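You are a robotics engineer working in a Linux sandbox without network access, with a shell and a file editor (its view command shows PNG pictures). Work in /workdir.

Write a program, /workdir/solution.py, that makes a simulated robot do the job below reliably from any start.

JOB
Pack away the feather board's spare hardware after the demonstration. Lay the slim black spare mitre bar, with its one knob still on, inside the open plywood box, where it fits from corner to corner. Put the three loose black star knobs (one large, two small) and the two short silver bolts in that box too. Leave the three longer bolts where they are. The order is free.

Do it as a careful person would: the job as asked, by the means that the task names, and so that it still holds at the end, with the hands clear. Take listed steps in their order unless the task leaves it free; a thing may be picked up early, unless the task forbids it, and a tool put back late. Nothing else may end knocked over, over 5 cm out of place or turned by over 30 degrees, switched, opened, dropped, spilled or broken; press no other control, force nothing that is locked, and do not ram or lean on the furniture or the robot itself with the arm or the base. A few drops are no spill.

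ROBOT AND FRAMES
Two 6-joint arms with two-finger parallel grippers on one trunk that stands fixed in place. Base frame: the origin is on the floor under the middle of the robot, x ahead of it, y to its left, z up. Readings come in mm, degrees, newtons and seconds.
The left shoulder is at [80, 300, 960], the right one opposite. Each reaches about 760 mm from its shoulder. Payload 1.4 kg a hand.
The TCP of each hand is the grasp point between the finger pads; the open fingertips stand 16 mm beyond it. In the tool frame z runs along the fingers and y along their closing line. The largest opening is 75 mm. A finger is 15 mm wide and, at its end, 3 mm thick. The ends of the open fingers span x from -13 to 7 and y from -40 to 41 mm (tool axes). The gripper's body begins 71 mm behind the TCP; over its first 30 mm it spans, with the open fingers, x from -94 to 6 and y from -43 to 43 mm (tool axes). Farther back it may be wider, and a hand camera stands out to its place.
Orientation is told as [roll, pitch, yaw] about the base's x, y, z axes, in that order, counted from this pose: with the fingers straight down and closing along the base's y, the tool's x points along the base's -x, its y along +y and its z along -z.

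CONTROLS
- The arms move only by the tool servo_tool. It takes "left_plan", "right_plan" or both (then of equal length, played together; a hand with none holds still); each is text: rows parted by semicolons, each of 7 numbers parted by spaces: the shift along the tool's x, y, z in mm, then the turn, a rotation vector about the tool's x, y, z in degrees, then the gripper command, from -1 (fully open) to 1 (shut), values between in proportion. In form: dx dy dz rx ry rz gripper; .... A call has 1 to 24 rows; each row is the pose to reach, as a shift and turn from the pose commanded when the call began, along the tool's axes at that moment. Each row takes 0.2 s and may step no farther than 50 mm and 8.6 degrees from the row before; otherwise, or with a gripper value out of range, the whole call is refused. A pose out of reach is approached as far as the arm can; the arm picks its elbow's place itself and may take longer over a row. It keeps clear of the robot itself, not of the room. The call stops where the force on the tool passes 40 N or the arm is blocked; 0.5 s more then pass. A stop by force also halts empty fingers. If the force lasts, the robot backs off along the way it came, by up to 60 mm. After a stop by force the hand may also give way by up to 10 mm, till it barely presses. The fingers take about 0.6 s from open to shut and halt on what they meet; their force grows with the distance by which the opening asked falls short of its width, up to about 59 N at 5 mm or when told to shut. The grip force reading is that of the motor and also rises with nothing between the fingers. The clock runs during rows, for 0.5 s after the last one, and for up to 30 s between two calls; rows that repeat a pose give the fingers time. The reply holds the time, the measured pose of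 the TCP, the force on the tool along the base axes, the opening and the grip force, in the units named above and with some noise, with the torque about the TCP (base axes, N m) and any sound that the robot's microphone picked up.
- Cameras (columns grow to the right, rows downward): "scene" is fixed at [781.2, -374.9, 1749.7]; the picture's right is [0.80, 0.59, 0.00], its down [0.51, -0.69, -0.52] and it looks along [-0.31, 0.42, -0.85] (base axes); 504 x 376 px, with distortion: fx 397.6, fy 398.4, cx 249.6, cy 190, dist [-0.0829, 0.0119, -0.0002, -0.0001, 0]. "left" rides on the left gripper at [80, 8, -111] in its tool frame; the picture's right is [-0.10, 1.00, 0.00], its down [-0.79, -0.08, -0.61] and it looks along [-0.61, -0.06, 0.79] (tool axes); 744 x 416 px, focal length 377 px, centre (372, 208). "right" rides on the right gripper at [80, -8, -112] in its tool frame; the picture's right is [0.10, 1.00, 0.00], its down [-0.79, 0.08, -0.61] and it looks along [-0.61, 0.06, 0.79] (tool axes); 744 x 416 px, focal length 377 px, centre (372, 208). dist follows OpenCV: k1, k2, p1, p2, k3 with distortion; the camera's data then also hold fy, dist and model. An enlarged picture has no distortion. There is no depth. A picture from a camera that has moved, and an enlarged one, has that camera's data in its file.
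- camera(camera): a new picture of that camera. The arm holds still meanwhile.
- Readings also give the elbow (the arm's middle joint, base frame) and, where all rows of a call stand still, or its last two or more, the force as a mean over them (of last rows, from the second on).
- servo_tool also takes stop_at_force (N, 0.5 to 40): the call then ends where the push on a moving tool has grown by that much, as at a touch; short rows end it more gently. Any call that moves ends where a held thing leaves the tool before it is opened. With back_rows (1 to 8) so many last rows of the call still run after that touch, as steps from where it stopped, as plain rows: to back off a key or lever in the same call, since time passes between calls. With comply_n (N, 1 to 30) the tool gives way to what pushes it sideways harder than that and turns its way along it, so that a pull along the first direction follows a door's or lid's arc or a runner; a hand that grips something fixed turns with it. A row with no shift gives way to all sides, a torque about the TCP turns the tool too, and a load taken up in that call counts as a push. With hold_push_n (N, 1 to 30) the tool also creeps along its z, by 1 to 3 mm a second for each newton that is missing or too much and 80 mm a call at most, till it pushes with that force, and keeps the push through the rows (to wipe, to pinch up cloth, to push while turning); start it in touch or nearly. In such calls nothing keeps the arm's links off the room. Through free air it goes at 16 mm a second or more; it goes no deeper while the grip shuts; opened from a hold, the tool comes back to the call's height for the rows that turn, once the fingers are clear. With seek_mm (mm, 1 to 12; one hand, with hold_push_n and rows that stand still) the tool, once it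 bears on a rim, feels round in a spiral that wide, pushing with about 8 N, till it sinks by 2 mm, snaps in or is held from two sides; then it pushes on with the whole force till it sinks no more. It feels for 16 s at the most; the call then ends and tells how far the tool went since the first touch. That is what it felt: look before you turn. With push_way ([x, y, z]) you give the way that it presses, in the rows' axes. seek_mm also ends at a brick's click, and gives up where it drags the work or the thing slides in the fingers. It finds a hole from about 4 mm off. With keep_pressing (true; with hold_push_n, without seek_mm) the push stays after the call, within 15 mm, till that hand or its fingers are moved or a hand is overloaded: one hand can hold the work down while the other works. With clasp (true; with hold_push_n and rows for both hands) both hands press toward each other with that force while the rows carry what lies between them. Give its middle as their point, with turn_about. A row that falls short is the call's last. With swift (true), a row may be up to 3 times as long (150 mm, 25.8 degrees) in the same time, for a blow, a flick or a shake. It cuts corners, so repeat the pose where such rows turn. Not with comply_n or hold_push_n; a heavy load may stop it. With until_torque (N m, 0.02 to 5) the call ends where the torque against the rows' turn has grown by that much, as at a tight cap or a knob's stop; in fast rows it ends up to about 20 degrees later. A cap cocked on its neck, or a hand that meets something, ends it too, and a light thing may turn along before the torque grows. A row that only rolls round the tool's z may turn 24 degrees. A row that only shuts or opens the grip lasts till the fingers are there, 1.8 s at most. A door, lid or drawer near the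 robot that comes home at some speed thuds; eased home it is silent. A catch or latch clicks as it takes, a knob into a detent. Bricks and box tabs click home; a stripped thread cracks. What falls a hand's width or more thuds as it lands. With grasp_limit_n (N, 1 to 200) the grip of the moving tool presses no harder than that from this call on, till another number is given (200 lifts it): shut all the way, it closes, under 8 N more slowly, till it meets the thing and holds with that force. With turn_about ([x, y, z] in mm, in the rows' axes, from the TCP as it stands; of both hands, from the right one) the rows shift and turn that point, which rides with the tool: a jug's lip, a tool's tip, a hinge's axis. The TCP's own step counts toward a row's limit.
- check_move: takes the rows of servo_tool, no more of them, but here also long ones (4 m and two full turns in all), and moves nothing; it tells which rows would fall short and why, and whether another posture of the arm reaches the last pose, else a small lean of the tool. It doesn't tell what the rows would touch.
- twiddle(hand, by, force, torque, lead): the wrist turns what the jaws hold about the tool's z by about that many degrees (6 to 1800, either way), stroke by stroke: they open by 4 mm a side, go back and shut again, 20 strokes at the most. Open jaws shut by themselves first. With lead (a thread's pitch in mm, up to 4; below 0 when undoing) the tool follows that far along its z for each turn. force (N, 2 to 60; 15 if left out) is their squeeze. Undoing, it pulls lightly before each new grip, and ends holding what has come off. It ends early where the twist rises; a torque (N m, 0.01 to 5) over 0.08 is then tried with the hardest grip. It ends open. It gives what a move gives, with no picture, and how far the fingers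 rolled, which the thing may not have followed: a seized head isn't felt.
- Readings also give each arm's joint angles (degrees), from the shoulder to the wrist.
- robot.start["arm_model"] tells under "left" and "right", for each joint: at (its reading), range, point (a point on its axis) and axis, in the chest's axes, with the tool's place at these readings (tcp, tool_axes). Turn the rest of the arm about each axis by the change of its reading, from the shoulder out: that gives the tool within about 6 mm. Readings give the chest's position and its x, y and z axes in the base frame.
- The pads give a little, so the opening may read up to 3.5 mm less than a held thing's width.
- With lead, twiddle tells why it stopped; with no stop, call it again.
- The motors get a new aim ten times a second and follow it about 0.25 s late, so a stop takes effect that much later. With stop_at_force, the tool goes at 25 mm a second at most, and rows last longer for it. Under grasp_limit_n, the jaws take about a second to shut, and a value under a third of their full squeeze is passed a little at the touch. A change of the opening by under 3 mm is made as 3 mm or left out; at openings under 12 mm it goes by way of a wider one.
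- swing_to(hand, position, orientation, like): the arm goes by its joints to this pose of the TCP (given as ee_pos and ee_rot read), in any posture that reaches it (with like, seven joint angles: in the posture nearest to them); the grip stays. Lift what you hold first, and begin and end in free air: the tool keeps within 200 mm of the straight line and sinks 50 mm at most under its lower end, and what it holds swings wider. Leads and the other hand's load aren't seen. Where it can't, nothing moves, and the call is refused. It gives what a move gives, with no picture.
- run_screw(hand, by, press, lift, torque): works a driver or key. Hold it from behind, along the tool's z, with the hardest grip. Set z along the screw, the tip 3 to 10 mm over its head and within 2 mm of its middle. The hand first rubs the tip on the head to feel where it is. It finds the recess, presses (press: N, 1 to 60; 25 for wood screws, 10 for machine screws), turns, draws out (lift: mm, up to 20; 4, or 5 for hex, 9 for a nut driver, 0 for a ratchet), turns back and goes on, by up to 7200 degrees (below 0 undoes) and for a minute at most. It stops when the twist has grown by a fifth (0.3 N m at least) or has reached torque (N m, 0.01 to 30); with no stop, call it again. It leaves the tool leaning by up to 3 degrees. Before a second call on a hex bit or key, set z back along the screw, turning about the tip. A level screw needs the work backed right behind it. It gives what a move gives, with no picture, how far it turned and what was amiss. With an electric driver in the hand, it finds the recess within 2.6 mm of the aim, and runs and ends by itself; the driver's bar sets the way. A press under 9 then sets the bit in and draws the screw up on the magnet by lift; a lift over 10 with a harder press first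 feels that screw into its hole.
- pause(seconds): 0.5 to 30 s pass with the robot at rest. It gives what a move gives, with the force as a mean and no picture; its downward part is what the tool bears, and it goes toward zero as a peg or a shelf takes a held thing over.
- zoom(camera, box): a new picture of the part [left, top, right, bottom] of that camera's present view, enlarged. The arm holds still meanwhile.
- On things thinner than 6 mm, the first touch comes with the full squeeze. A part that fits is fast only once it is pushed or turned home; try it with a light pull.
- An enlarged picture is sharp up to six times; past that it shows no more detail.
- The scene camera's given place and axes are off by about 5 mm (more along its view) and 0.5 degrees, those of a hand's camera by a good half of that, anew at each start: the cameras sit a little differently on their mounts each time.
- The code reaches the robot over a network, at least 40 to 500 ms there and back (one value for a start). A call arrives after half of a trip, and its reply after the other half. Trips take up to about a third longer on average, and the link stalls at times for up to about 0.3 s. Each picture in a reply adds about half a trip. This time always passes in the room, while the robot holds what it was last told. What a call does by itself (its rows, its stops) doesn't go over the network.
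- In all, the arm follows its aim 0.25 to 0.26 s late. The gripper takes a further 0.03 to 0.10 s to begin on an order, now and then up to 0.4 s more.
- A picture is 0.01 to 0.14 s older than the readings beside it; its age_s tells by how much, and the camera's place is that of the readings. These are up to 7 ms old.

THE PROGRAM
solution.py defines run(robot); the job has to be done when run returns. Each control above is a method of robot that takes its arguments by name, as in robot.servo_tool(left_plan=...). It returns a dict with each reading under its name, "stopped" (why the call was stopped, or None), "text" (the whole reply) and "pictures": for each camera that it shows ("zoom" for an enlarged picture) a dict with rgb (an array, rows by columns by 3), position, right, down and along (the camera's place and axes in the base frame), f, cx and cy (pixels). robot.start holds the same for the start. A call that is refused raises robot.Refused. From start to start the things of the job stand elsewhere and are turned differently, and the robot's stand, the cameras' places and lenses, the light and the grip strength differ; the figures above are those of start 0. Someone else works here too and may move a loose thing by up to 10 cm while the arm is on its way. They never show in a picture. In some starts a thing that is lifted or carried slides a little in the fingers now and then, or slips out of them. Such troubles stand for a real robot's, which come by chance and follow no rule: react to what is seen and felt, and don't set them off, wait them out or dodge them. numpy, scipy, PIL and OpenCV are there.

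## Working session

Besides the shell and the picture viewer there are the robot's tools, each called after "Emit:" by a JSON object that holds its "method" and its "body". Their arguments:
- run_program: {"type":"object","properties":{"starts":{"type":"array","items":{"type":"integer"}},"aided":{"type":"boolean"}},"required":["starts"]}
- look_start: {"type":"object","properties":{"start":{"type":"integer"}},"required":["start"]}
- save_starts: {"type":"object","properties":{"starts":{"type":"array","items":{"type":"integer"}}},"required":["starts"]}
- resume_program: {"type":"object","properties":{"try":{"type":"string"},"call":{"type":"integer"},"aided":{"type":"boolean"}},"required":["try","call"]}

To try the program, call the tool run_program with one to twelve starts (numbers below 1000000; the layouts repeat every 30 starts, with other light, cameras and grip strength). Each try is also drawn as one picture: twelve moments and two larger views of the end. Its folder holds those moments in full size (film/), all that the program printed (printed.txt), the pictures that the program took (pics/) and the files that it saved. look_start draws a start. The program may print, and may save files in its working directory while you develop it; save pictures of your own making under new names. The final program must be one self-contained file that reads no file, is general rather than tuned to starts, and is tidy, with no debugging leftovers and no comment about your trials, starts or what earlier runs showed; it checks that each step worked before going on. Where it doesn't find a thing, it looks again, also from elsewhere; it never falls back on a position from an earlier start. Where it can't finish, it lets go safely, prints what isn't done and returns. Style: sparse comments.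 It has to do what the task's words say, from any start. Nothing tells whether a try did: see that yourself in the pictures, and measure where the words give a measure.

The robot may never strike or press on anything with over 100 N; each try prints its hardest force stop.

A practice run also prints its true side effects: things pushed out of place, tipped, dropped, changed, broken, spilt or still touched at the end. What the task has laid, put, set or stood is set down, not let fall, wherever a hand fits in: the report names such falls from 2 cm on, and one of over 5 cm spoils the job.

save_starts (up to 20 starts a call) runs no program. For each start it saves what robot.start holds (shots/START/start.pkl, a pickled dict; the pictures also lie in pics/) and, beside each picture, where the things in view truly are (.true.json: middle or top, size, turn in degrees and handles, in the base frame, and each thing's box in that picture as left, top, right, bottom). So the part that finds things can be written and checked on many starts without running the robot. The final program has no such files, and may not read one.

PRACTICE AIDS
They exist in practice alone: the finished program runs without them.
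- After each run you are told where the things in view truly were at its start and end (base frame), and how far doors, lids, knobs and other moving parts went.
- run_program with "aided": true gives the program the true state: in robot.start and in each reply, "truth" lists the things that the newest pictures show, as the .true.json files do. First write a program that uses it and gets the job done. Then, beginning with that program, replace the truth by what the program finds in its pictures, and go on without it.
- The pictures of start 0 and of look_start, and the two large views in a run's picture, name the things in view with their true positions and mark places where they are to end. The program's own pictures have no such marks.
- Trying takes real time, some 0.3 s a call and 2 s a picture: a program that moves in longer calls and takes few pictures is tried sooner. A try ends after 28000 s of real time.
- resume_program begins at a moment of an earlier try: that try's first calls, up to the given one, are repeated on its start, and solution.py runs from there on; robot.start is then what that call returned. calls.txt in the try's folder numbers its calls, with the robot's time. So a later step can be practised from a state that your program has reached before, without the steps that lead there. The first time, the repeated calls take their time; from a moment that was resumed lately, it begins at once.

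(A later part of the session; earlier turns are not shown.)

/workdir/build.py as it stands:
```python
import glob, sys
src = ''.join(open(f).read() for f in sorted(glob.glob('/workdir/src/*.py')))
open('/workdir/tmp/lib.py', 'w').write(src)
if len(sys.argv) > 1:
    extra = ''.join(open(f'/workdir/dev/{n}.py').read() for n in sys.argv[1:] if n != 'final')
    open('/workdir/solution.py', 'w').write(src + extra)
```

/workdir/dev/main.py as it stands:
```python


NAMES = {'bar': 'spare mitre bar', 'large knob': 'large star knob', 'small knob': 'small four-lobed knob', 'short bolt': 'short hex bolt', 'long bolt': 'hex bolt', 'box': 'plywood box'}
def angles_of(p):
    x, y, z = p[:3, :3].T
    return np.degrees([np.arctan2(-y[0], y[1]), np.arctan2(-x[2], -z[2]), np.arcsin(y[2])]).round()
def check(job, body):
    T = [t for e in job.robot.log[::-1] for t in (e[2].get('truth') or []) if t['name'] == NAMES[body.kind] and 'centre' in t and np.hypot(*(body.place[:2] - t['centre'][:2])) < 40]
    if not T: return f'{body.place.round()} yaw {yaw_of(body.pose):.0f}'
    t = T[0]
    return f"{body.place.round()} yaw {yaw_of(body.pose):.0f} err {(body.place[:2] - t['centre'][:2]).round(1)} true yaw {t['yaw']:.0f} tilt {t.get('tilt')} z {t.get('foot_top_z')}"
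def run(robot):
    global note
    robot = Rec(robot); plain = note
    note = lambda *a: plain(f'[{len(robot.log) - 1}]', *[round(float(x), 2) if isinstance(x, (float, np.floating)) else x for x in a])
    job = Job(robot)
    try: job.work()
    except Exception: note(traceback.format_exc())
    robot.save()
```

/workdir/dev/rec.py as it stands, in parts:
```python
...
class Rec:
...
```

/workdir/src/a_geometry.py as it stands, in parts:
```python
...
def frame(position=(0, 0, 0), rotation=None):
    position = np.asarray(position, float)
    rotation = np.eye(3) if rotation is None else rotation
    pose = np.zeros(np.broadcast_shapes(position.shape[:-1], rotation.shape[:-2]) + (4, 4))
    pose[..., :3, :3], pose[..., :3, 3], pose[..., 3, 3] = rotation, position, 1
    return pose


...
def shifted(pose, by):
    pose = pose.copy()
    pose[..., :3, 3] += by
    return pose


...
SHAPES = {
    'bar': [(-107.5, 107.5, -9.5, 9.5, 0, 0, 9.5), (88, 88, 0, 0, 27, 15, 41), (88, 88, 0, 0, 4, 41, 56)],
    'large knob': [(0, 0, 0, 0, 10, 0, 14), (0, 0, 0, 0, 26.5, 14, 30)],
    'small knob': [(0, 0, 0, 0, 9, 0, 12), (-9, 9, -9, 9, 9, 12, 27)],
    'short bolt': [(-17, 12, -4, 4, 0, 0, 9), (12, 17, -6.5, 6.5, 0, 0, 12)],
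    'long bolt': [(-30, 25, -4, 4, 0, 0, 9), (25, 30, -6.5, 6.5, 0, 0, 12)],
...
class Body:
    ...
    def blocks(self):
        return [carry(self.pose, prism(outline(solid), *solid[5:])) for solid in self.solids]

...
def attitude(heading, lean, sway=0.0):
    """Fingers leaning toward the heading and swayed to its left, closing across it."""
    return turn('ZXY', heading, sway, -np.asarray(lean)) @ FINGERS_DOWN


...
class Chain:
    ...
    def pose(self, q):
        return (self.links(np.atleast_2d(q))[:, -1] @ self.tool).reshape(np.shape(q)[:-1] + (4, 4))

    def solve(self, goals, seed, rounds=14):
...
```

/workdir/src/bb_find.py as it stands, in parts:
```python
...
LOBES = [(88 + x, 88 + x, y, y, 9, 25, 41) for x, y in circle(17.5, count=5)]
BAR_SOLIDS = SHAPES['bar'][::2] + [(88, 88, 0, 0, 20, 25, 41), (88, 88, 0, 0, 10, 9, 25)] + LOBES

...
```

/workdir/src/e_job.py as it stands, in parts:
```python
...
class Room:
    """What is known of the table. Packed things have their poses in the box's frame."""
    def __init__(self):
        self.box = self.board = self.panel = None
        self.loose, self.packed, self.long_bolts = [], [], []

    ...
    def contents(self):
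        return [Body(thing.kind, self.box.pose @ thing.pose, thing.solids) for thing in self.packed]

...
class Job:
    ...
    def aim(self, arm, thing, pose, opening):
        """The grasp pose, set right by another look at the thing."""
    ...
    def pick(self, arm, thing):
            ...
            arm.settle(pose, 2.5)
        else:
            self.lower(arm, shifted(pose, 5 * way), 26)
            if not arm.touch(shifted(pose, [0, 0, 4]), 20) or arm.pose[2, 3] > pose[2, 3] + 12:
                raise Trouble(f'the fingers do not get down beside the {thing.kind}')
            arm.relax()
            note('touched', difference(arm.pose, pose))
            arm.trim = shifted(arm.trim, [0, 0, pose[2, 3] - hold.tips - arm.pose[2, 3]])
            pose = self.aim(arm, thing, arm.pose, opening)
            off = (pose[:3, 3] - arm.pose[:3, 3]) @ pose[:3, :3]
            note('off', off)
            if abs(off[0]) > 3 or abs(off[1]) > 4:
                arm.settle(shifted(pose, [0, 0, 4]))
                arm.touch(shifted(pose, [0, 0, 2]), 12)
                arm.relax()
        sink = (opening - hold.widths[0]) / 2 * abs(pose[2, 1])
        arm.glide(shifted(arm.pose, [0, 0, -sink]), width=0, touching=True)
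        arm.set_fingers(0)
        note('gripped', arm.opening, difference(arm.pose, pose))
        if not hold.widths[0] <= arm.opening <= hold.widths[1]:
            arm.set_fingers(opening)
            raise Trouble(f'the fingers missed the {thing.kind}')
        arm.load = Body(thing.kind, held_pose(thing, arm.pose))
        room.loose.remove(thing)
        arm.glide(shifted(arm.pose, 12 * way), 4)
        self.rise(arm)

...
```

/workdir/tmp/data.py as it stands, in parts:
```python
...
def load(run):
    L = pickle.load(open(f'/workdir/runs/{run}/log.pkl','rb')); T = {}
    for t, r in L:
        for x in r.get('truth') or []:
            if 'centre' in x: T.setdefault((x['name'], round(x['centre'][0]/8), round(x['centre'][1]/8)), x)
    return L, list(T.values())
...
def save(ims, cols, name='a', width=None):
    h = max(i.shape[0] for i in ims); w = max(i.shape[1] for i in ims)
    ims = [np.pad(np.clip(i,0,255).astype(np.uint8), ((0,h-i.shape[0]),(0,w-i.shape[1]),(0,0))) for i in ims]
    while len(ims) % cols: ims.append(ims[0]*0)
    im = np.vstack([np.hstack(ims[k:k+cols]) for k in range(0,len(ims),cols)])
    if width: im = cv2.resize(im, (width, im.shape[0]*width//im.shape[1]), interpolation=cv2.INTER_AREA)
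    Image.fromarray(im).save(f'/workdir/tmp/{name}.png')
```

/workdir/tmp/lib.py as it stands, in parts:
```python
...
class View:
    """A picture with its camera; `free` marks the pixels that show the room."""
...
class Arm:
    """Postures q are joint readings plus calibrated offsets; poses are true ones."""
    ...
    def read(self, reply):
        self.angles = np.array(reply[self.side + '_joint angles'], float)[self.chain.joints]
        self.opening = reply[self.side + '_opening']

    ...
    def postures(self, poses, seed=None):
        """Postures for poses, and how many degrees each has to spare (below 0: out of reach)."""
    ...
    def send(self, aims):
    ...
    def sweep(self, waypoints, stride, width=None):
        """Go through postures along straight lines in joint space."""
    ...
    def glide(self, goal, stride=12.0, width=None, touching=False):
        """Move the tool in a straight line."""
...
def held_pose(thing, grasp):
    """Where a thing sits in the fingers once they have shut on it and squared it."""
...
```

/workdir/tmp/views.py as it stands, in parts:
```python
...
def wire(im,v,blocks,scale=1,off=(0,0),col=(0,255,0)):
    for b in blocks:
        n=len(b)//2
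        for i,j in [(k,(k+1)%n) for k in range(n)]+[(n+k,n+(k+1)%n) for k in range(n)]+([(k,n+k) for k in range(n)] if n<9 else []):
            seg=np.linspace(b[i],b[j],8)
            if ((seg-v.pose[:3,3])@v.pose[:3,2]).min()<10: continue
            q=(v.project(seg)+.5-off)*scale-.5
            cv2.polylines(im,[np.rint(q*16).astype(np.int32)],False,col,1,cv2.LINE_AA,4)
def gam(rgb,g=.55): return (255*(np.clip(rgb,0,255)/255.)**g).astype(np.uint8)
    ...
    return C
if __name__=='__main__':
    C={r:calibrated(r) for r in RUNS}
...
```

View /workdir/tmp/a.png

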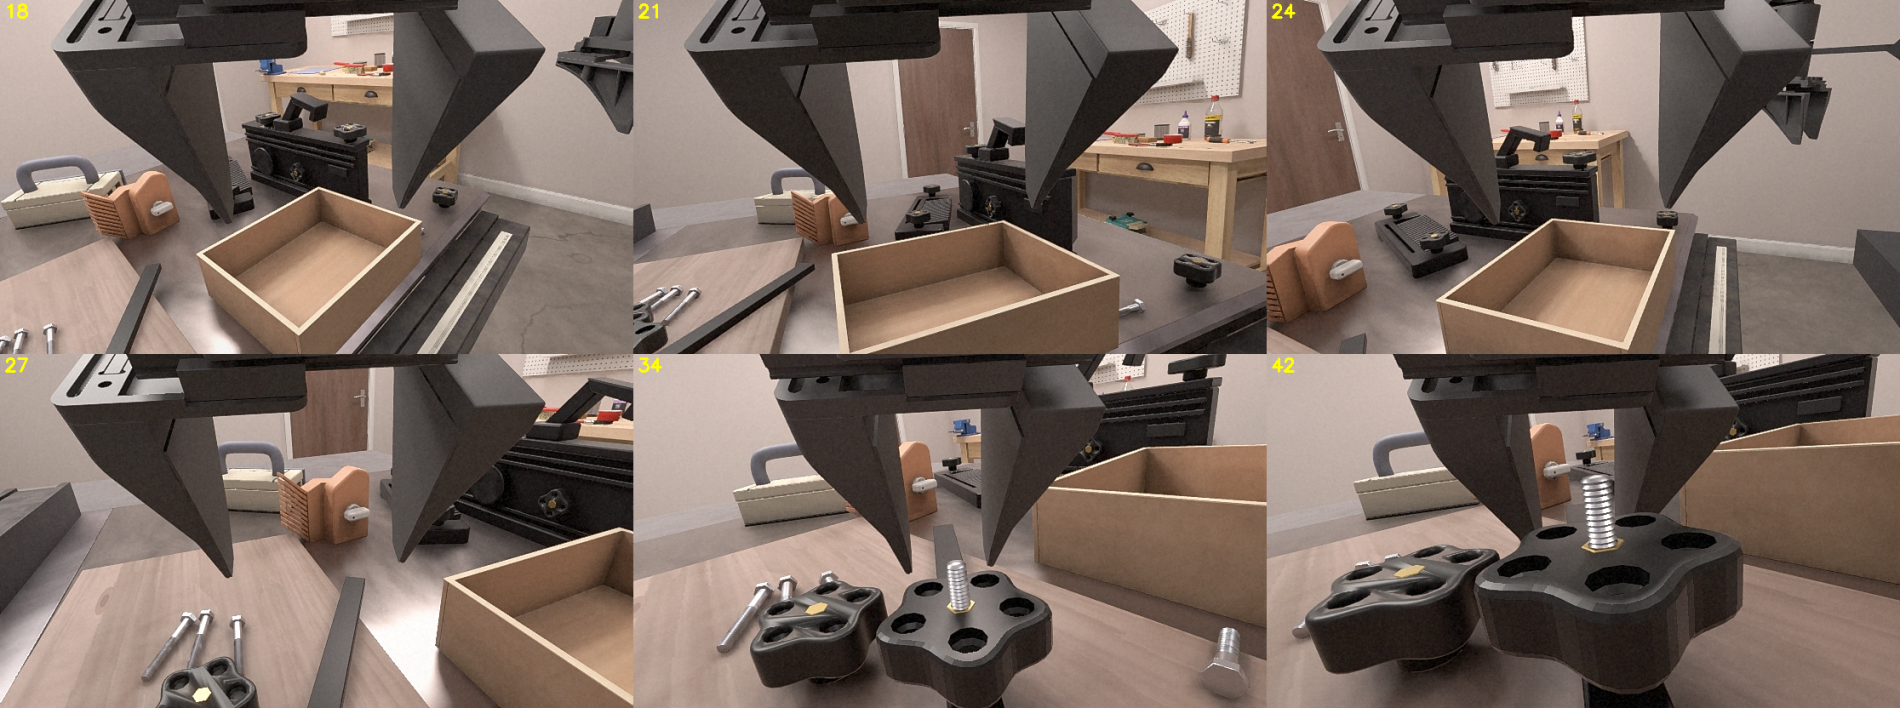

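```bash
cd /workdir && python3 - <<'EOF'
s=open('src/e_job.py').read()
s=s.replace("""            pose = self.aim(arm, thing, arm.pose, opening)
""","""            pose = arm.pose if thing.kind == 'bar' else self.aim(arm, thing, arm.pose, opening)
""")
s=s.replace("""        arm.load = Body(thing.kind, held_pose(thing, arm.pose))
""","""        arm.load = Body(thing.kind, held_pose(thing, arm.pose))
        arm.look()
""")
open('src/e_job.py','w').write(s)
s=open('src/bb_find.py').read()
s=s.replace("BAR_SOLIDS = SHAPES['bar'][::2]","BAR_SOLIDS = SHAPES['bar'][:1]")
open('src/bb_find.py','w').write(s)
s=open('dev/main.py').read()
s=s.replace("""    job = Job(robot)
""","""    job = Job(robot); looks = []; plain_look = Arm.look
    def look(arm):
        v = plain_look(arm); r = job.room; pack = lambda b: b and (b.kind, b.pose.copy())
        looks.append(dict(n=len(robot.log) - 1, side=arm.side, view={**v.__dict__, 'rgb': v.rgb.astype(np.uint8)}, pose=arm.pose, opening=arm.opening, load=pack(arm.load), box=pack(r.box), board=pack(r.board), panel=pack(r.panel),
                          loose=[pack(b) for b in r.loose], packed=[pack(b) for b in r.packed], long_bolts=[pack(b) for b in r.long_bolts], truth=robot.log[-1][2].get('truth')))
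        return v
    Arm.look = look
""").replace("    robot.save()","    robot.save(); pickle.dump(looks, open('looks.pkl', 'wb'))")
open('dev/main.py','w').write(s)
EOF
python3 build.py rec main && cat > tmp/looks.py <<'EOF'
from data import *
from views import wire, gam
class L: pass
def looks(run):
    out={}
    for d in pickle.load(open(glob.glob(f'/workdir/runs/{run}*/looks.pkl')[0],'rb')):
        l=L(); l.__dict__.update(d); v=View.__new__(View); v.__dict__.update(d['view']); v.rgb=v.rgb.astype(np.float32); l.view=v
        un=lambda b: b and Body(*b); r=l.room=Room(); l.load=un(d['load'])
        for k in('box','board','panel'): setattr(r,k,un(d[k]))
        for k in('loose','packed','long_bolts'): setattr(r,k,[un(b) for b in d[k]])
        out[l.n]=l
    return out
def draw(l,extra=(),model=True):
    im=gam(l.view.rgb,.7).copy(); r=l.room
    if model:
        for b in [r.box]+r.loose+r.contents(): wire(im,l.view,b.blocks())
        if l.load: wire(im,l.view,Body(l.load.kind,l.pose@l.load.pose).blocks(),col=(255,0,255))
    for b in extra: wire(im,l.view,b.blocks(),col=(255,0,0))
    im=im[::-1,::-1].copy(); cv2.putText(im,f'{l.n} z{l.pose[2,3]:.0f}',(5,20),0,.7,(255,255,0),2); return im
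if __name__=='__main__':
    K=looks(sys.argv[1]); ns=[int(a) for a in sys.argv[2:] if a!='raw'] or list(K); print(list(K))
    ims=[draw(K[n],model='raw' not in sys.argv) for n in ns]; c=1 if len(ims)==1 else 2 if len(ims)<=4 else 3 if len(ims)<=15 else 4
    save(ims,c,width=min(1900,744*c))
EOF
```

```text
(no output)
```

Emit:
{"method": "run_program", "body": {"starts": [0], "aided": true}}

```text
start 0: the program ran to its end; ended at 321 s after 255 calls; force stops 0; side effects: none; picture: runs/012_start0/film.png
truly, at the start (base frame, mm): spare mitre bar middle [589.0, 127.0, 918.0], turned 144.0 degrees; plywood box top [510.0, -70.0, 875.0], turned 90.0 degrees; large star knob middle [577.0, 210.0, 905.0], turned 110.0 degrees; plywood box middle [510.0, -70.0, 901.0], turned 90.0 degrees; small four-lobed knob middle [458.0, -330.0, 883.0], turned 56.0 degrees; small four-lobed knob middle [589.0, 298.0, 903.0], turned 71.0 degrees; short hex bolt middle [462.0, 103.0, 894.0], turned 179.0 degrees; short hex bolt middle [452.0, -218.0, 874.0], turned -180.0 degrees; threaded star knob middle [518.0, 178.0, 918.0], turned 144.0 degrees; fence lock lever middle [277.0, 438.0, 772.0], turned to -0.0 degrees (shut 0.0, open 70.0); tall board far knob middle [570.0, -227.0, 1013.0], turned to 0.0 degrees (shut 0.0, open 270.0); walnut panel middle [627.0, 208.0, 880.0], turned 88.0 degrees; hex bolt middle [635.0, 183.0, 894.0], turned -94.0 degrees; hex bolt middle [658.0, 230.0, 894.0], turned -116.0 degrees; hex bolt middle [652.0, 210.0, 894.0], turned -102.0 degrees; tall board comb middle [696.0, -262.0, 939.0], slid to 0.0 (shut 0.0, open 9.0)
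truly, at the end (base frame, mm): spare mitre bar middle [514.0, -72.0, 903.0], turned 127.0 degrees; plywood box top [510.0, -70.0, 875.0], turned 90.0 degrees; large star knob middle [494.0, -111.0, 890.0], turned 111.0 degrees; plywood box middle [510.0, -70.0, 901.0], turned 90.0 degrees; small four-lobed knob middle [566.0, -93.0, 888.0], turned 56.0 degrees; small four-lobed knob middle [548.0, -41.0, 888.0], turned 34.0 degrees; short hex bolt middle [463.0, 103.0, 894.0], turned -176.0 degrees; short hex bolt middle [452.0, -218.0, 874.0], turned -180.0 degrees; fence lock lever middle [277.0, 438.0, 772.0], turned to -0.0 degrees (shut 0.0, open 70.0); tall board far knob middle [570.0, -227.0, 1013.0], turned to 0.0 degrees (shut 0.0, open 270.0); plywood board middle [594.0, 553.0, 879.0], turned 90.0 degrees; teal board fifth feather middle [515.0, 683.0, 880.0], turned to 0.0 degrees (shut 0.0, open 14.0); teal board fourth feather middle [539.0, 683.0, 880.0], turned to 0.0 degrees (shut 0.0, open 14.0); teal board third feather middle [563.0, 683.0, 880.0], turned to 0.0 degrees (shut 0.0, open 14.0)
truly, parts that move: fence lock lever turns from 0 (shut) to 70 (open) degrees: -0 at the start, -0 to -0 on the way, -0 at the end; tall board far knob turns from 0 (shut) to 270 (open) degrees: 0 at the start, 0 to 0 on the way, 0 at the end; tall board comb slides from 0 (shut) to 9 (open) mm: 0 at the start, 0 to 0 on the way, 0 at the end; hold-down arm turns from 0 (shut) to 60 (open) degrees: -0 at the start, -0 to -0 on the way, -0 at the end; tall board near knob turns from 0 (shut) to 270 (open) degrees: 0 at the start, 0 to 0 on the way, 0 at the end; teal board fifth feather turns from 0 (shut) to 14 (open) degrees: 0 at the start, 0 to 0 on the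 way, 0 at the end; teal board fourth feather turns from 0 (shut) to 14 (open) degrees: 0 at the start, 0 to 0 on the way, 0 at the end; teal board third feather turns from 0 (shut) to 14 (open) degrees: 0 at the start, 0 to 0 on the way, 0 at the end
```

```bash
cd /workdir && grep -v '^\[14\]' runs/012_start0/notes.txt | cut -c1-190; cd tmp; python3 looks.py 012
```

```text
[17] cal left [ 355.9   57.4 1098.8] 1.0 264 [ 2.8  3.4 -4.1  3.  -0.6 -2.6]
[20] cal left [ 372.3  -18.6 1032.5] 0.99 281 [ 3.   0.4 -0.6  0.1  0.1 -0.2]
[23] cal left [ 424.5   91.5 1057.6] 1.0 288 [-1.1 -2.7 -0.1  0.1  0.3 -0. ]
[25] bar fit 0.91 135
[26] grasp bar [589. 132. 890.] yaw 145 err [0.3 4.7] true yaw 144 tilt 0 z [890.0, 946.0] cost 6 [-35.  35.   7.] 39.38
[29] bar fit 0.78 143
[29] aim [-0.  -4.1  0. ] -0.62 [589. 128. 890.] yaw 144 err [0.3 0.6] true yaw 144 tilt 0 z [890.0, 946.0]
[31]   lower 928.13 [ 0.8 -0.3  0.1]
[32]   lower 915.18 [-0.6  0.5  0.5]
[36] touched [ 2.2  0.1 -3.  -0.2 -0.2 -0. ]
[36] off [0. 0. 0.]
[38] gripped 17.6 [ 0.4  0.2 -0.2  0.  -0.1  0.1]
[41] placing bar cost 9 [-53.  35.   0.] [ -2.7  -3.9 -57.3]
[43] rim 0.96 89 [ 0.7  1.  -0.6  0.2  0.1  0.1]
[47] rim 1.0 124 [ 0.1 -0.3 -0.8 -0.  -0.1 -0. ]
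[51]   lower 949.27 [-0.3 -0.5 -2.5]
[52]   lower 936.81 [ 0.8  0.8 -0.4]
[53]   lower 924.36 [-0.2  0.5 -2.1]
[54]   lower 911.9 [ 1.  -1.2  0.5]
[55]   lower 899.44 [ 0.4 -0.2  2.6]
[58] down [ 1.5 -0.4 -0.8 -0.4 -0.4  0.2]
[63] placed [516. -72. 875.] yaw 127 err [2.3 0.2] true yaw 127 tilt 0 z [875.0, 931.0]
[65] found [(1.01, 'large knob', array([581., 210., 890.]))]
[66] grasp large knob [581. 210. 890.] yaw 40 err [4.4 0.4] true yaw 110 tilt 0 z [890.0, 920.0] cost 1 [-14.  34.   0.] 74.52
[69] found [(0.76, 'large knob', array([578., 209., 890.]))]
[69] aim [-3.  -1.4  0. ] -4.0 [578. 209. 890.] yaw 36 err [ 1.4 -1. ] true yaw 110 tilt 0 z [890.0, 920.0]
[71]   lower 937.79 [ 1.8 -0.4  4.4]
[72]   lower 928.22 [ 0.5 -1.4  1.6]
[73]   lower 918.66 [ 2.2 -0.1  3. ]
[78] gripped 50.6 [-1.6 -1.  -1.4  0.2  0.4 -0.1]
[81] placing large knob cost 17 [-13.  36.  -3.] [-43.1  19.5 -57.4]
[83] rim 0.99 147 [ 0.9  0.3 -1.1  0.1  0.  -0. ]
[86] rim 0.98 146 [-1.1 -1.5 -0.9  0.1  0.  -0.1]
[90]   lower 955.28 [-0.1 -1.8 -3.2]
[91]   lower 943.95 [ 0.1 -1.   0.6]
[92]   lower 932.62 [ 0.3 -1.2  2.3]
[93]   lower 921.28 [ 0.8 -1.6  5.2]
[93] down [-5.2  0.3 22.6 -0.5 -0.6  0.1]
[94] TROUBLE the large knob does not go down into the box
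[96] placing large knob cost 17 [-13.  36.  -3.] [-43.1  19.5 -57.4]
[98] rim 1.0 149 [ 1.4  1.1 -1.2  0.1  0.   0.1]
[100] rim 0.98 145 [-1.3 -1.4  0.2  0.  -0.  -0.2]
[104]   lower 957.41 [ 0.6 -0.1 -5.4]
[105]   lower 945.54 [ 1.2 -0.7 -1. ]
[106]   lower 933.68 [ 0.6 -0.1 -0.1]
[107]   lower 921.81 [ 1.  -0.4  1.8]
[108]   lower 909.95 [ 1.3 -1.   0.4]
[110] down [ 2.  -1.9 -0.9 -0.6 -0.7  0.2]
[115] placed [ 493. -115.  875.] yaw 37 err [-1.2 -3.7] true yaw 111 tilt 0 z [875.0, 905.0]
[117] found [(1.09, 'small knob', array([589., 301., 890.]))]
[118] grasp small knob [589. 301. 890.] yaw 26 err [0.4 2.8] true yaw 71 tilt 0 z [890.0, 917.0] cost 2 [31. 34.  1.] 63.73
[121] found [(0.94, 'small knob', array([585., 299., 890.]))]
[121] aim [-4.6 -1.4  0. ] 0.0 [585. 299. 890.] yaw 26 err [-4.2  1.4] true yaw 71 tilt 0 z [890.0, 917.0]
[125]   lower 937.33 [-0.6 -1.   3.2]
[126]   lower 927.65 [-0.4  0.5  4. ]
[127]   lower 917.97 [-1.4  0.1  1.8]
[130] gripped 35.4 [ 0.3  0.4  1.8 -0.1 -0.2  0.1]
[133] placing small knob cost 14 [-8. 36. -1.] [ 31.3 -32.2 -57.8]
[135] rim 0.95 127 [ 2.2  0.1  0.8 -0.2 -0.1  0. ]
[139] rim 0.96 117 [-0.5  0.5 -1.6  0.2  0.1 -0.1]
[141]   lower 951.77 [-0.   0.4 -4.8]
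[142]   lower 937.39 [ 1.2  0.9 -0.7]
[143]   lower 923.0 [0.7 0.3 2.3]
[144]   lower 908.62 [0.5 0.8 1. ]
[146] down [ 1.2 -0.5  1.9 -0.3 -0.6  0.2]
[151] placed [545. -39. 875.] yaw -7 err [-2.7  1.8] true yaw 34 tilt 0 z [875.0, 902.0]
[156] cal right [ 338.4 -169.6 1101.5] 1.0 249 [  2.1  -4.5 -15.1  -3.5   3.8   1.7]
[159] cal right [ 406.7 -200.  1028. ] 1.0 288 [ 2.7  6.1  3.9 -0.1 -0.5  0.1]
[162] cal right [ 360.2  -83.7 1057.9] 1.0 282 [ 4.3 -5.  -0.9 -0.4  0.6 -0. ]
[164] found [(1.1, 'small knob', array([ 451., -334.,  870.]))]
[165] grasp small knob [ 451. -334.  870.] yaw 6 err [-6.8 -4. ] true yaw 56 tilt 0 z [870.0, 897.0] cost 1 [-2. 23. -1.] 68.61
[168] found [(1.1, 'small knob', array([ 447., -332.,  870.]))]
[168] aim [-4.   1.8  0. ] 2.0 [ 447. -332.  870.] yaw 8 err [-10.8  -2.2] true yaw 56 tilt 0 z [870.0, 897.0]
[170]   lower 913.12 [-0.1  0.1  0.3]
[171]   lower 898.64 [-1.1  0.3 -0.7]
[174] gripped 36.5 [ 1.7 -0.8  1.1  0.1  0.  -0. ]
[177] placing small knob cost 10 [ 2. 26. -2.] [-29.3 -52.5 -57.4]
[179] rim 1.0 119 [ 1.3 -0.2  2.4  0.1  0.2 -0.1]
[183] rim 1.0 107 [ 0.2  0.5 -1.  -0.1  0.1  0. ]
[187]   lower 956.52 [0.1 1.7 1.2]
[188]   lower 944.7 [-0.4  2.9  0.6]
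[189]   lower 932.89 [-1.   2.3  1.2]
[190]   lower 921.07 [0.  2.8 0.9]
[191]   lower 909.25 [-0.1  2.1  1.7]
[192] down [ 0.2  2.9  4.5  0.3 -0.6  0.3]
[197] placed [563. -93. 875.] yaw 3 err [-2.5 -0.4] true yaw 56 tilt 0 z [875.0, 902.0]
[200] found [(0.72, 'short bolt', array([459., 104., 890.]))]
[201] grasp short bolt [459. 104. 890.] yaw 105 err [-3.   1.4] true yaw 179 tilt 95 z [884.0, 904.0] cost 2 [-70.  34.   1.] 36.49
[204] found [(0.57, 'short bolt', array([463.,  99., 890.]))]
[204] aim [ 4.4 -5.6  0. ] -12.0 [463.  99. 890.] yaw 93 err [ 1.4 -4.2] true yaw 179 tilt 95 z [884.0, 904.0]
[207]   lower 925.06 [-1.6  1.1 -0.9]
[208]   lower 912.41 [-1.4 -0.3  0.5]
[212] touched [-0.8  0.6 -2.  -0.1 -0.1 -0.1]
[213] found []
[213] TROUBLE the short bolt has moved
[217] found [(0.7, 'short bolt', array([460., 103., 890.]))]
[218] grasp short bolt [460. 103. 890.] yaw 105 err [-2.4  0.4] true yaw 179 tilt 95 z [884.0, 904.0] cost 2 [-68.  35.   1.] 35.07
[221] found [(0.55, 'short bolt', array([463.,  99., 890.]))]
[221] aim [ 3.4 -4.4  0. ] -15.0 [463.  99. 890.] yaw 90 err [ 1. -4.] true yaw 179 tilt 95 z [884.0, 904.0]
[223]   lower 924.22 [-0.5 -0.1  0.6]
[224]   lower 912.3 [-0.3 -0.   2. ]
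[228] touched [ 1.1  0.3 -2.1 -0.4 -0.1 -0. ]
[229] found []
[229] TROUBLE the short bolt has moved
[233] found [(0.69, 'short bolt', array([460., 103., 890.]))]
[234] grasp short bolt [460. 103. 890.] yaw 105 err [-2.4 -0. ] true yaw 179 tilt 95 z [884.0, 904.0] cost 2 [-76.  36.  -0.] 35.97
[237] found [(0.57, 'short bolt', array([463.,  99., 890.]))]
[237] aim [ 3.8 -4.   0. ] -9.0 [463.  99. 890.] yaw 96 err [ 1.4 -4. ] true yaw 179 tilt 95 z [884.0, 904.0]
[241]   lower 921.95 [0.6 0.6 3.4]
[242]   lower 911.94 [0.2 0.3 2.9]
[244] touched [-0.8  0.8  4.1  0.3  0.3  0. ]
[245] found [(0.47, 'short bolt', array([462., 112., 890.]))]
[245] aim [-1.6 13.2  0. ] 0.0 [462. 112. 890.] yaw 96 err [-0.2  9.2] true yaw 179 tilt 95 z [884.0, 904.0]
[245] off [ 9.6  2.2 -7.4]
[251] gripped 0.0 [ 1.6  0.1  1.7 -0.1 -0.6 -0.2]
[252] TROUBLE the fingers missed the short bolt
[16, 19, 22, 25, 29, 39, 43, 47, 59, 63, 65, 69, 79, 83, 86, 94, 98, 100, 111, 115, 117, 121, 131, 135, 139, 147, 151, 155, 158, 161, 164, 168, 175, 179, 183, 193, 197, 200, 204, 213, 217, 221, 229, 233, 237, 245]
```

```bash
cd /workdir/tmp; python3 looks.py 012 39 43 47 59 79 86 111 168 175 193 200 204 213 245 197 >/dev/null
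```

```text
(no output)
```

View /workdir/tmp/a.png

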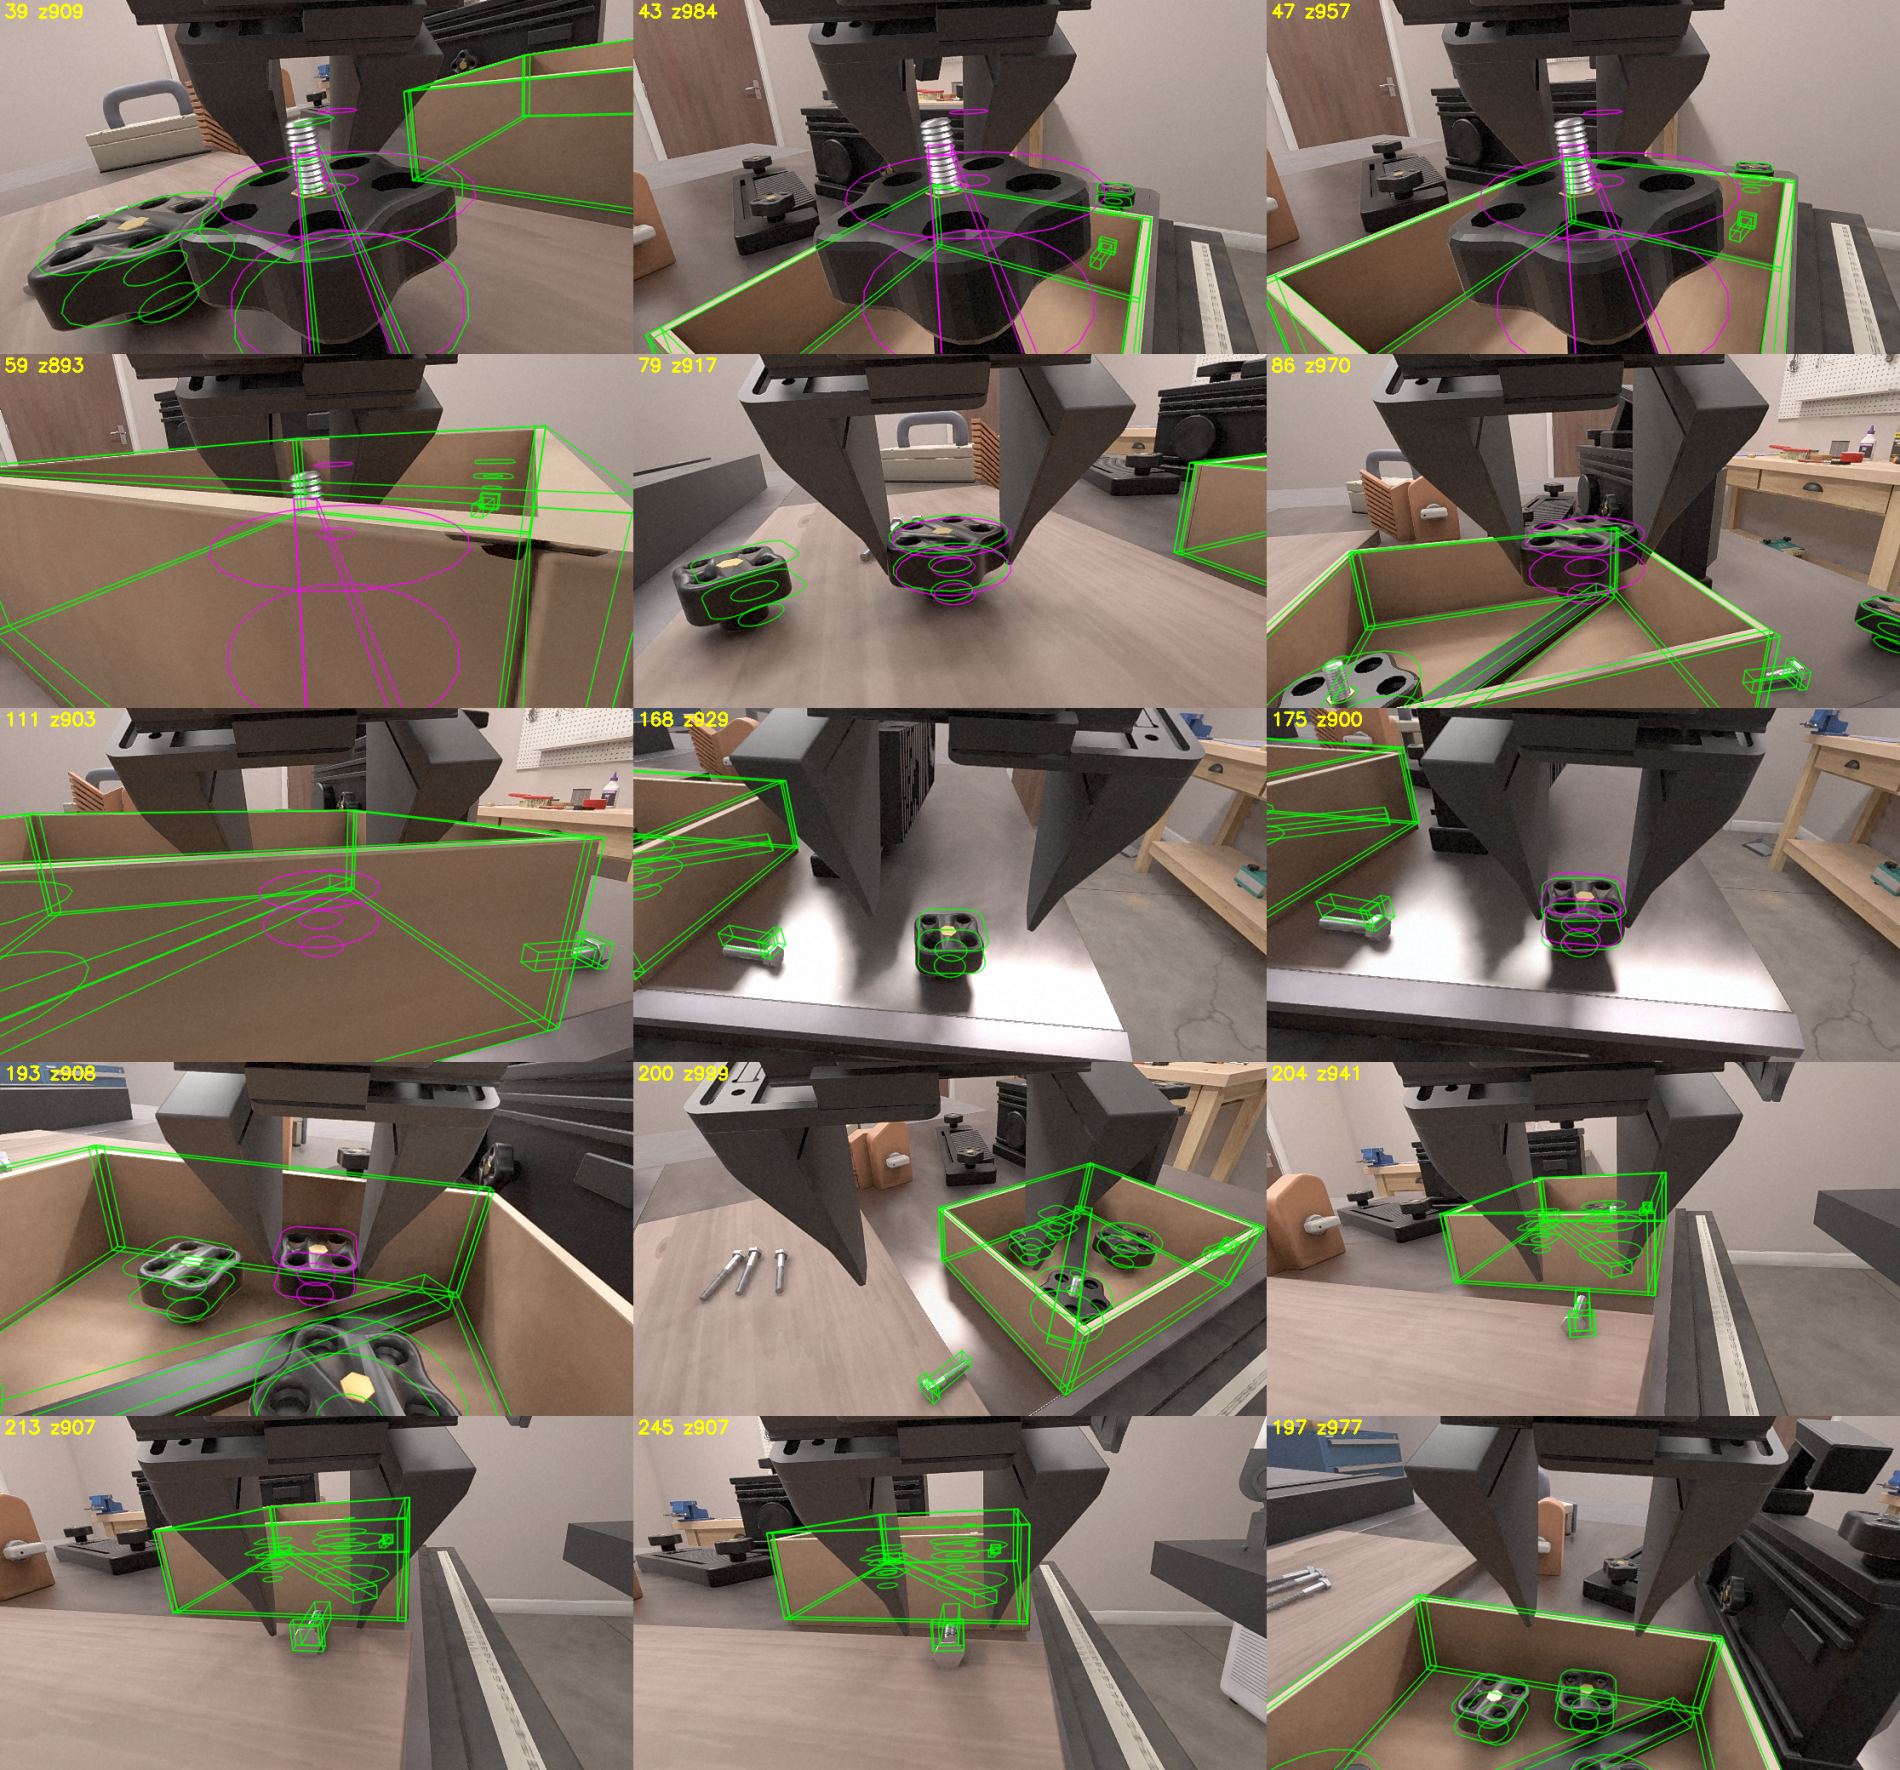

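```bash
cd /workdir/tmp; cat > track.py <<'EOF'
from data import *
def track(run,side):
    log=pickle.load(open(glob.glob(f'/workdir/runs/{run}*/log.pkl')[0],'rb')); s=log[0][2]
    ch=Chain(s['arm_model'][side],s['chest position']); q=np.array(s[side+'_joint angles'])[ch.joints]; aim=q.copy(); out=[]
    for n,(c,kw,r) in enumerate(log):
        if side+'_plan' in kw:
            rows=np.array([[float(x) for x in row.split()] for row in kw[side+'_plan'].split(';')])
            P=ch.pose(aim)@frame(rows[:,:3],Rotation.from_rotvec(rows[:,3:6],degrees=True).as_matrix())
            new=np.array(r[side+'_joint angles'])[ch.joints]
            a=ch.solve(P[-1:],new)[0][0]
            out.append((n,len(rows),a-aim,new-q,a-new,new,np.array(r[side+'_contact_force']),ch.pose(new)[:3,3])); aim=a; q=new
    return out
if __name__=='__main__':
    np.set_printoptions(precision=2,sign='+',floatmode='fixed')
    for n,k,da,dq,sl,q,f,p in track(sys.argv[1],sys.argv[2]):
        if int(sys.argv[3])<=n<=int(sys.argv[4]): print(n,k,'da',da[1:4],'dq',dq[1:4],'slack',sl,'fz %.1f z %.1f'%(f[2],p[2]))
EOF
python3 track.py 012 left 64 146 | tr -s ' '
```

```text
64 10 da [ -6.46 +3.73 +13.12] dq [ -5.10 +3.60 +12.70] slack [-0.21 -0.34 -1.10 +1.07 +0.06 +0.24] fz 1.6 z 999.8
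67 3 da [-19.14 +36.67 -28.10] dq [-18.50 +34.90 -26.50] slack [-0.21 -0.98 +0.67 -0.53 -0.29 -0.31] fz 2.8 z 990.0
68 4 da [+5.46 +1.19 -5.42] dq [+3.70 +1.90 -5.70] slack [+0.15 +0.78 -0.04 -0.25 +0.17 +0.16] fz -1.2 z 958.2
70 1 da [+0.37 +0.18 -0.33] dq [+0.60 +0.10 -0.40] slack [+0.19 +0.55 +0.03 -0.18 +0.34 +0.46] fz 0.0 z 953.3
71 2 da [+1.76 -1.26 -1.33] dq [+1.50 -0.80 -1.40] slack [+0.16 +0.81 -0.43 -0.11 +0.23 +0.18] fz 0.1 z 948.3
72 3 da [+1.82 -0.59 -1.25] dq [+2.00 -0.40 -1.20] slack [+0.03 +0.63 -0.62 -0.17 +0.14 -0.11] fz -1.3 z 935.9
73 3 da [+1.87 -0.72 -1.18] dq [+2.00 -1.20 -1.00] slack [-0.08 +0.50 -0.15 -0.34 +0.17 +0.22] fz -1.2 z 927.8
74 1 da [-0.24 +0.80 +0.00] dq [+0.00 +0.20 -0.30] slack [-0.15 +0.25 +0.45 -0.04 -0.16 +0.15] fz 0.9 z 927.1
75 1 da [-0.24 +0.42 +0.42] dq [+0.00 +0.60 +0.40] slack [-0.10 +0.01 +0.27 -0.03 -0.21 -0.09] fz 0.2 z 922.7
76 1 da [-0.24 -0.66 -0.28] dq [+0.00 -0.10 +0.00] slack [+0.06 -0.23 -0.29 -0.30 -0.26 +0.03] fz -1.1 z 923.3
77 1 da [+0.01 +0.02 -0.01] dq [+0.00 +0.00 +0.00] slack [-0.14 -0.23 -0.27 -0.31 -0.36 +0.03] fz -0.4 z 923.3
78 3 da [+0.00 -0.00 -0.00] dq [+0.00 +0.00 +0.00] slack [-0.14 -0.23 -0.27 -0.31 -0.36 +0.03] fz -0.1 z 923.3
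80 4 da [-2.66 +1.44 +2.04] dq [-2.10 +1.10 +1.20] slack [-0.08 -0.79 +0.07 +0.53 -0.21 -0.16] fz 0.3 z 932.5
81 6 da [-9.47 +1.73 +7.76] dq [-9.60 +1.90 +7.80] slack [-0.17 -0.66 -0.10 +0.49 -0.32 -0.39] fz 2.2 z 985.7
82 20 da [+30.52 -48.49 +20.27] dq [+29.40 -48.10 +20.60] slack [+0.22 +0.46 -0.49 +0.16 +0.64 +0.61] fz -3.6 z 987.5
84 1 da [-0.84 +3.73 -3.35] dq [+0.10 +4.00 -3.20] slack [-0.10 -0.48 -0.76 +0.01 +0.19 +0.35] fz 1.1 z 968.6
85 1 da [-0.44 -1.88 +1.05] dq [-0.70 -0.30 +0.10] slack [-0.12 -0.22 -2.33 +0.97 -0.25 -0.12] fz -2.8 z 976.7
87 1 da [+1.32 -0.25 -0.37] dq [+0.50 -1.20 -0.30] slack [-0.20 +0.60 -1.38 +0.90 -0.29 -0.19] fz -0.2 z 979.7
88 1 da [-1.01 +1.75 +0.25] dq [+0.00 +0.80 +0.80] slack [-0.19 -0.41 -0.43 +0.35 -0.14 -0.25] fz 2.3 z 973.4
89 1 da [-0.22 +0.15 -1.22] dq [+0.00 +0.00 -0.50] slack [-0.16 -0.63 -0.28 -0.38 +0.06 -0.27] fz -4.2 z 974.4
90 3 da [+1.24 +2.19 -2.55] dq [+0.30 +2.90 -3.40] slack [-0.32 +0.31 -0.99 +0.47 -0.17 -0.38] fz 0.0 z 960.0
91 2 da [+0.61 +1.76 -2.34] dq [+0.30 +1.30 -1.90] slack [-0.25 +0.62 -0.53 +0.03 -0.11 -0.09] fz 0.2 z 952.4
92 3 da [+0.67 +1.40 -2.16] dq [+0.50 +1.40 -2.20] slack [-0.27 +0.79 -0.54 +0.07 -0.24 -0.27] fz 0.0 z 942.9
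93 3 da [+0.83 +1.09 -2.01] dq [+0.70 +0.80 -1.90] slack [-0.29 +0.92 -0.25 -0.05 -0.36 -0.40] fz 3.2 z 934.6
95 5 da [ -3.75 -9.28 +11.19] dq [ -1.80 -9.10 +11.10] slack [+0.07 -1.02 -0.43 +0.05 +0.13 +0.27] fz -4.5 z 987.7
97 1 da [+0.55 -0.19 +1.07] dq [-0.40 -0.30 +1.10] slack [-0.05 -0.08 -0.32 +0.02 -0.11 -0.23] fz -2.3 z 991.1
99 2 da [+0.66 +3.05 -2.84] dq [+0.30 +3.00 -2.80] slack [-0.14 +0.28 -0.27 -0.02 +0.35 -0.20] fz -1.0 z 975.3
101 1 da [+0.24 -1.10 +0.31] dq [+0.00 -0.40 -0.10] slack [-0.30 +0.52 -0.97 +0.39 +0.16 +0.06] fz 1.5 z 978.0
102 1 da [+0.24 +0.36 +0.39] dq [+0.40 -0.60 +0.80] slack [-0.24 +0.36 -0.01 -0.02 -0.08 +0.11] fz 1.8 z 976.2
103 1 da [-0.75 +0.70 -1.20] dq [+0.00 +0.10 -0.20] slack [-0.17 -0.39 +0.59 -1.01 +0.22 +0.07] fz -0.7 z 976.0
104 3 da [+0.97 +2.39 -2.66] dq [+0.40 +3.20 -3.40] slack [-0.23 +0.18 -0.22 -0.28 +0.12 -0.22] fz -1.1 z 958.8
105 2 da [+0.47 +1.90 -2.42] dq [+0.20 +1.60 -2.40] slack [-0.26 +0.45 +0.08 -0.30 +0.06 -0.35] fz 2.6 z 951.4
106 2 da [+0.68 +1.50 -2.22] dq [+0.50 +1.60 -2.10] slack [-0.28 +0.62 -0.02 -0.42 -0.29 -0.47] fz 0.4 z 940.5
107 3 da [+0.85 +1.15 -2.06] dq [+0.90 +0.70 -1.80] slack [-0.30 +0.58 +0.43 -0.68 -0.52 -0.48] fz 1.9 z 930.5
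108 3 da [+1.01 +0.85 -1.91] dq [+1.30 +0.60 -1.90] slack [-0.32 +0.28 +0.68 -0.68 -0.53 -0.50] fz 3.0 z 917.3
109 2 da [+0.58 +0.29 -0.90] dq [+0.50 +0.50 -1.00] slack [-0.33 +0.36 +0.48 -0.58 -0.49 -0.60] fz 2.2 z 911.0
110 2 da [-0.46 +1.10 -1.00] dq [-0.40 +1.20 -1.40] slack [-0.33 +0.30 +0.37 -0.18 -0.49 -0.30] fz 5.0 z 910.1
112 1 da [-0.49 -0.18 -0.53] dq [-0.10 +0.20 -0.10] slack [-0.20 -0.09 -0.01 -0.61 -0.13 +0.00] fz -1.8 z 910.1
113 3 da [+0.00 -0.00 +0.00] dq [+0.00 +0.00 -0.30] slack [-0.20 -0.09 -0.01 -0.31 -0.13 +0.10] fz 0.1 z 910.6
114 7 da [ -5.11 -9.71 +14.26] dq [ -4.80 -8.40 +13.10] slack [+0.12 -0.40 -1.31 +0.85 +0.45 +0.54] fz -2.7 z 985.6
116 16 da [-12.21 +13.85 +6.94] dq [-11.90 +12.80 +7.10] slack [-0.35 -0.71 -0.26 +0.69 -0.48 -0.16] fz -0.1 z 1003.6
119 6 da [ -7.71 +18.60 -14.31] dq [ -7.70 +18.20 -13.50] slack [+0.17 -0.72 +0.15 -0.12 +0.38 +0.50] fz 2.9 z 986.6
120 4 da [+4.60 +1.84 -5.63] dq [+3.00 +2.20 -5.70] slack [-0.30 +0.88 -0.22 -0.05 -0.38 -0.24] fz -1.6 z 957.1
122 1 da [-1.46 +1.44 -0.83] dq [-0.10 +1.10 -0.90] slack [-0.25 -0.48 +0.13 +0.02 -0.56 -0.04] fz 1.2 z 952.8
123 1 da [-0.26 +0.34 +0.21] dq [+0.00 +0.40 +0.40] slack [-0.22 -0.74 +0.07 -0.17 -0.55 +0.04] fz -0.3 z 949.8
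124 1 da [-0.26 -0.21 -0.33] dq [-0.20 +0.10 -0.70] slack [-0.17 -0.80 -0.25 +0.20 -0.41 -0.05] fz 0.0 z 951.9
125 2 da [+2.42 +0.43 -1.54] dq [+0.70 +0.50 -1.70] slack [-0.39 +0.92 -0.31 +0.36 -0.54 -0.40] fz 0.2 z 945.5
126 3 da [+1.39 -0.81 -1.47] dq [+1.60 -0.60 -0.90] slack [-0.17 +0.71 -0.53 -0.21 -0.33 -0.23] fz -0.4 z 936.6
127 3 da [+1.46 +0.21 -1.40] dq [+1.60 +0.00 -1.30] slack [-0.24 +0.57 -0.32 -0.31 -0.13 -0.36] fz 1.1 z 924.8
128 1 da [-0.00 +0.21 -0.00] dq [+0.00 +0.00 -0.20] slack [-0.09 +0.56 -0.11 -0.11 +0.09 -0.06] fz 1.2 z 925.1
129 1 da [+0.00 +0.14 -0.04] dq [+0.10 +0.10 -0.30] slack [-0.09 +0.47 -0.07 +0.15 -0.01 -0.06] fz 0.0 z 924.1
130 3 da [-0.00 +0.00 +0.00] dq [+0.00 -0.10 +0.00] slack [-0.09 +0.47 +0.03 +0.15 -0.01 -0.06] fz 0.5 z 924.7
132 4 da [-2.76 +0.12 +2.18] dq [-1.30 +0.10 +2.00] slack [+0.15 -0.99 +0.06 +0.33 +0.26 +0.45] fz 0.2 z 932.3
133 6 da [-6.56 -2.62 +9.20] dq [-6.80 -1.60 +9.00] slack [+0.13 -0.76 -0.96 +0.54 +0.47 +0.47] fz -4.6 z 985.5
134 19 da [+23.88 -37.34 +10.95] dq [+23.30 -38.70 +11.40] slack [+0.04 -0.18 +0.40 +0.09 -0.14 -0.19] fz 3.5 z 987.8
136 2 da [-2.62 +6.85 -4.57] dq [-2.30 +7.40 -4.30] slack [+0.10 -0.50 -0.15 -0.19 +0.07 -0.22] fz -3.4 z 973.1
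137 1 da [+1.88 -2.15 +0.93] dq [+0.60 -1.60 +0.50] slack [+0.03 +0.78 -0.70 +0.24 +0.17 -0.26] fz 1.6 z 976.3
138 1 da [+0.18 +0.92 -0.52] dq [+0.40 +0.90 -0.70] slack [-0.11 +0.56 -0.68 +0.42 -0.25 -0.10] fz 2.7 z 968.2
140 1 da [-0.49 -0.72 +0.26] dq [-0.10 -0.70 +0.40] slack [-0.03 +0.17 -0.70 +0.28 +0.06 +0.48] fz 1.2 z 972.5
141 3 da [+0.10 +4.15 -4.07] dq [+0.20 +4.00 -3.90] slack [-0.27 +0.07 -0.55 +0.11 -0.07 -0.17] fz 1.4 z 953.3
142 2 da [+0.70 +2.63 -3.12] dq [+0.30 +2.00 -2.80] slack [-0.24 +0.47 +0.08 -0.21 -0.09 -0.46] fz -0.1 z 943.1
143 3 da [+0.68 +2.08 -2.86] dq [+0.30 +2.20 -2.90] slack [-0.26 +0.85 -0.04 -0.18 -0.11 -0.53] fz 1.0 z 931.8
144 3 da [+0.92 +1.62 -2.64] dq [+1.00 +1.70 -2.60] slack [-0.30 +0.77 -0.12 -0.22 -0.14 -0.61] fz -0.7 z 916.2
145 2 da [+0.45 +0.55 -1.02] dq [+0.20 +0.70 -1.20] slack [-0.25 +1.02 -0.27 -0.04 -0.19 -0.39] fz 3.4 z 912.0
146 2 da [-0.04 +0.99 -0.94] dq [+0.10 +0.10 -0.40] slack [-0.18 +0.88 +0.62 -0.58 -0.19 -0.19] fz 1.3 z 911.1
```

```bash
cd /workdir; cat > dev/conv.py <<'EOF'
def run(robot):
    robot = Rec(robot); arm = Arm(robot, 'left')
    arm.glide(shifted(arm.pose, [0, 0, 110]), 25)
    goal = frame((520, -20, 1010), attitude(-20, 35))
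    arm.sweep(arm.postures(goal[None])[0], 32); arm.glide(goal)
    rng = np.random.default_rng(0); base = arm.chain.pose(arm.aim)
    for k in range(36):
        q = arm.postures(shifted(base, rng.uniform(-6, 6, 3))[None], arm.aim)[0][0]
        arm.send([q] * (1 if k < 12 else 4 if k < 24 else 1))
        if k >= 24: arm.send([q] * 2)
    robot.save()
EOF
python3 build.py rec conv
```

```text
(no output)
```

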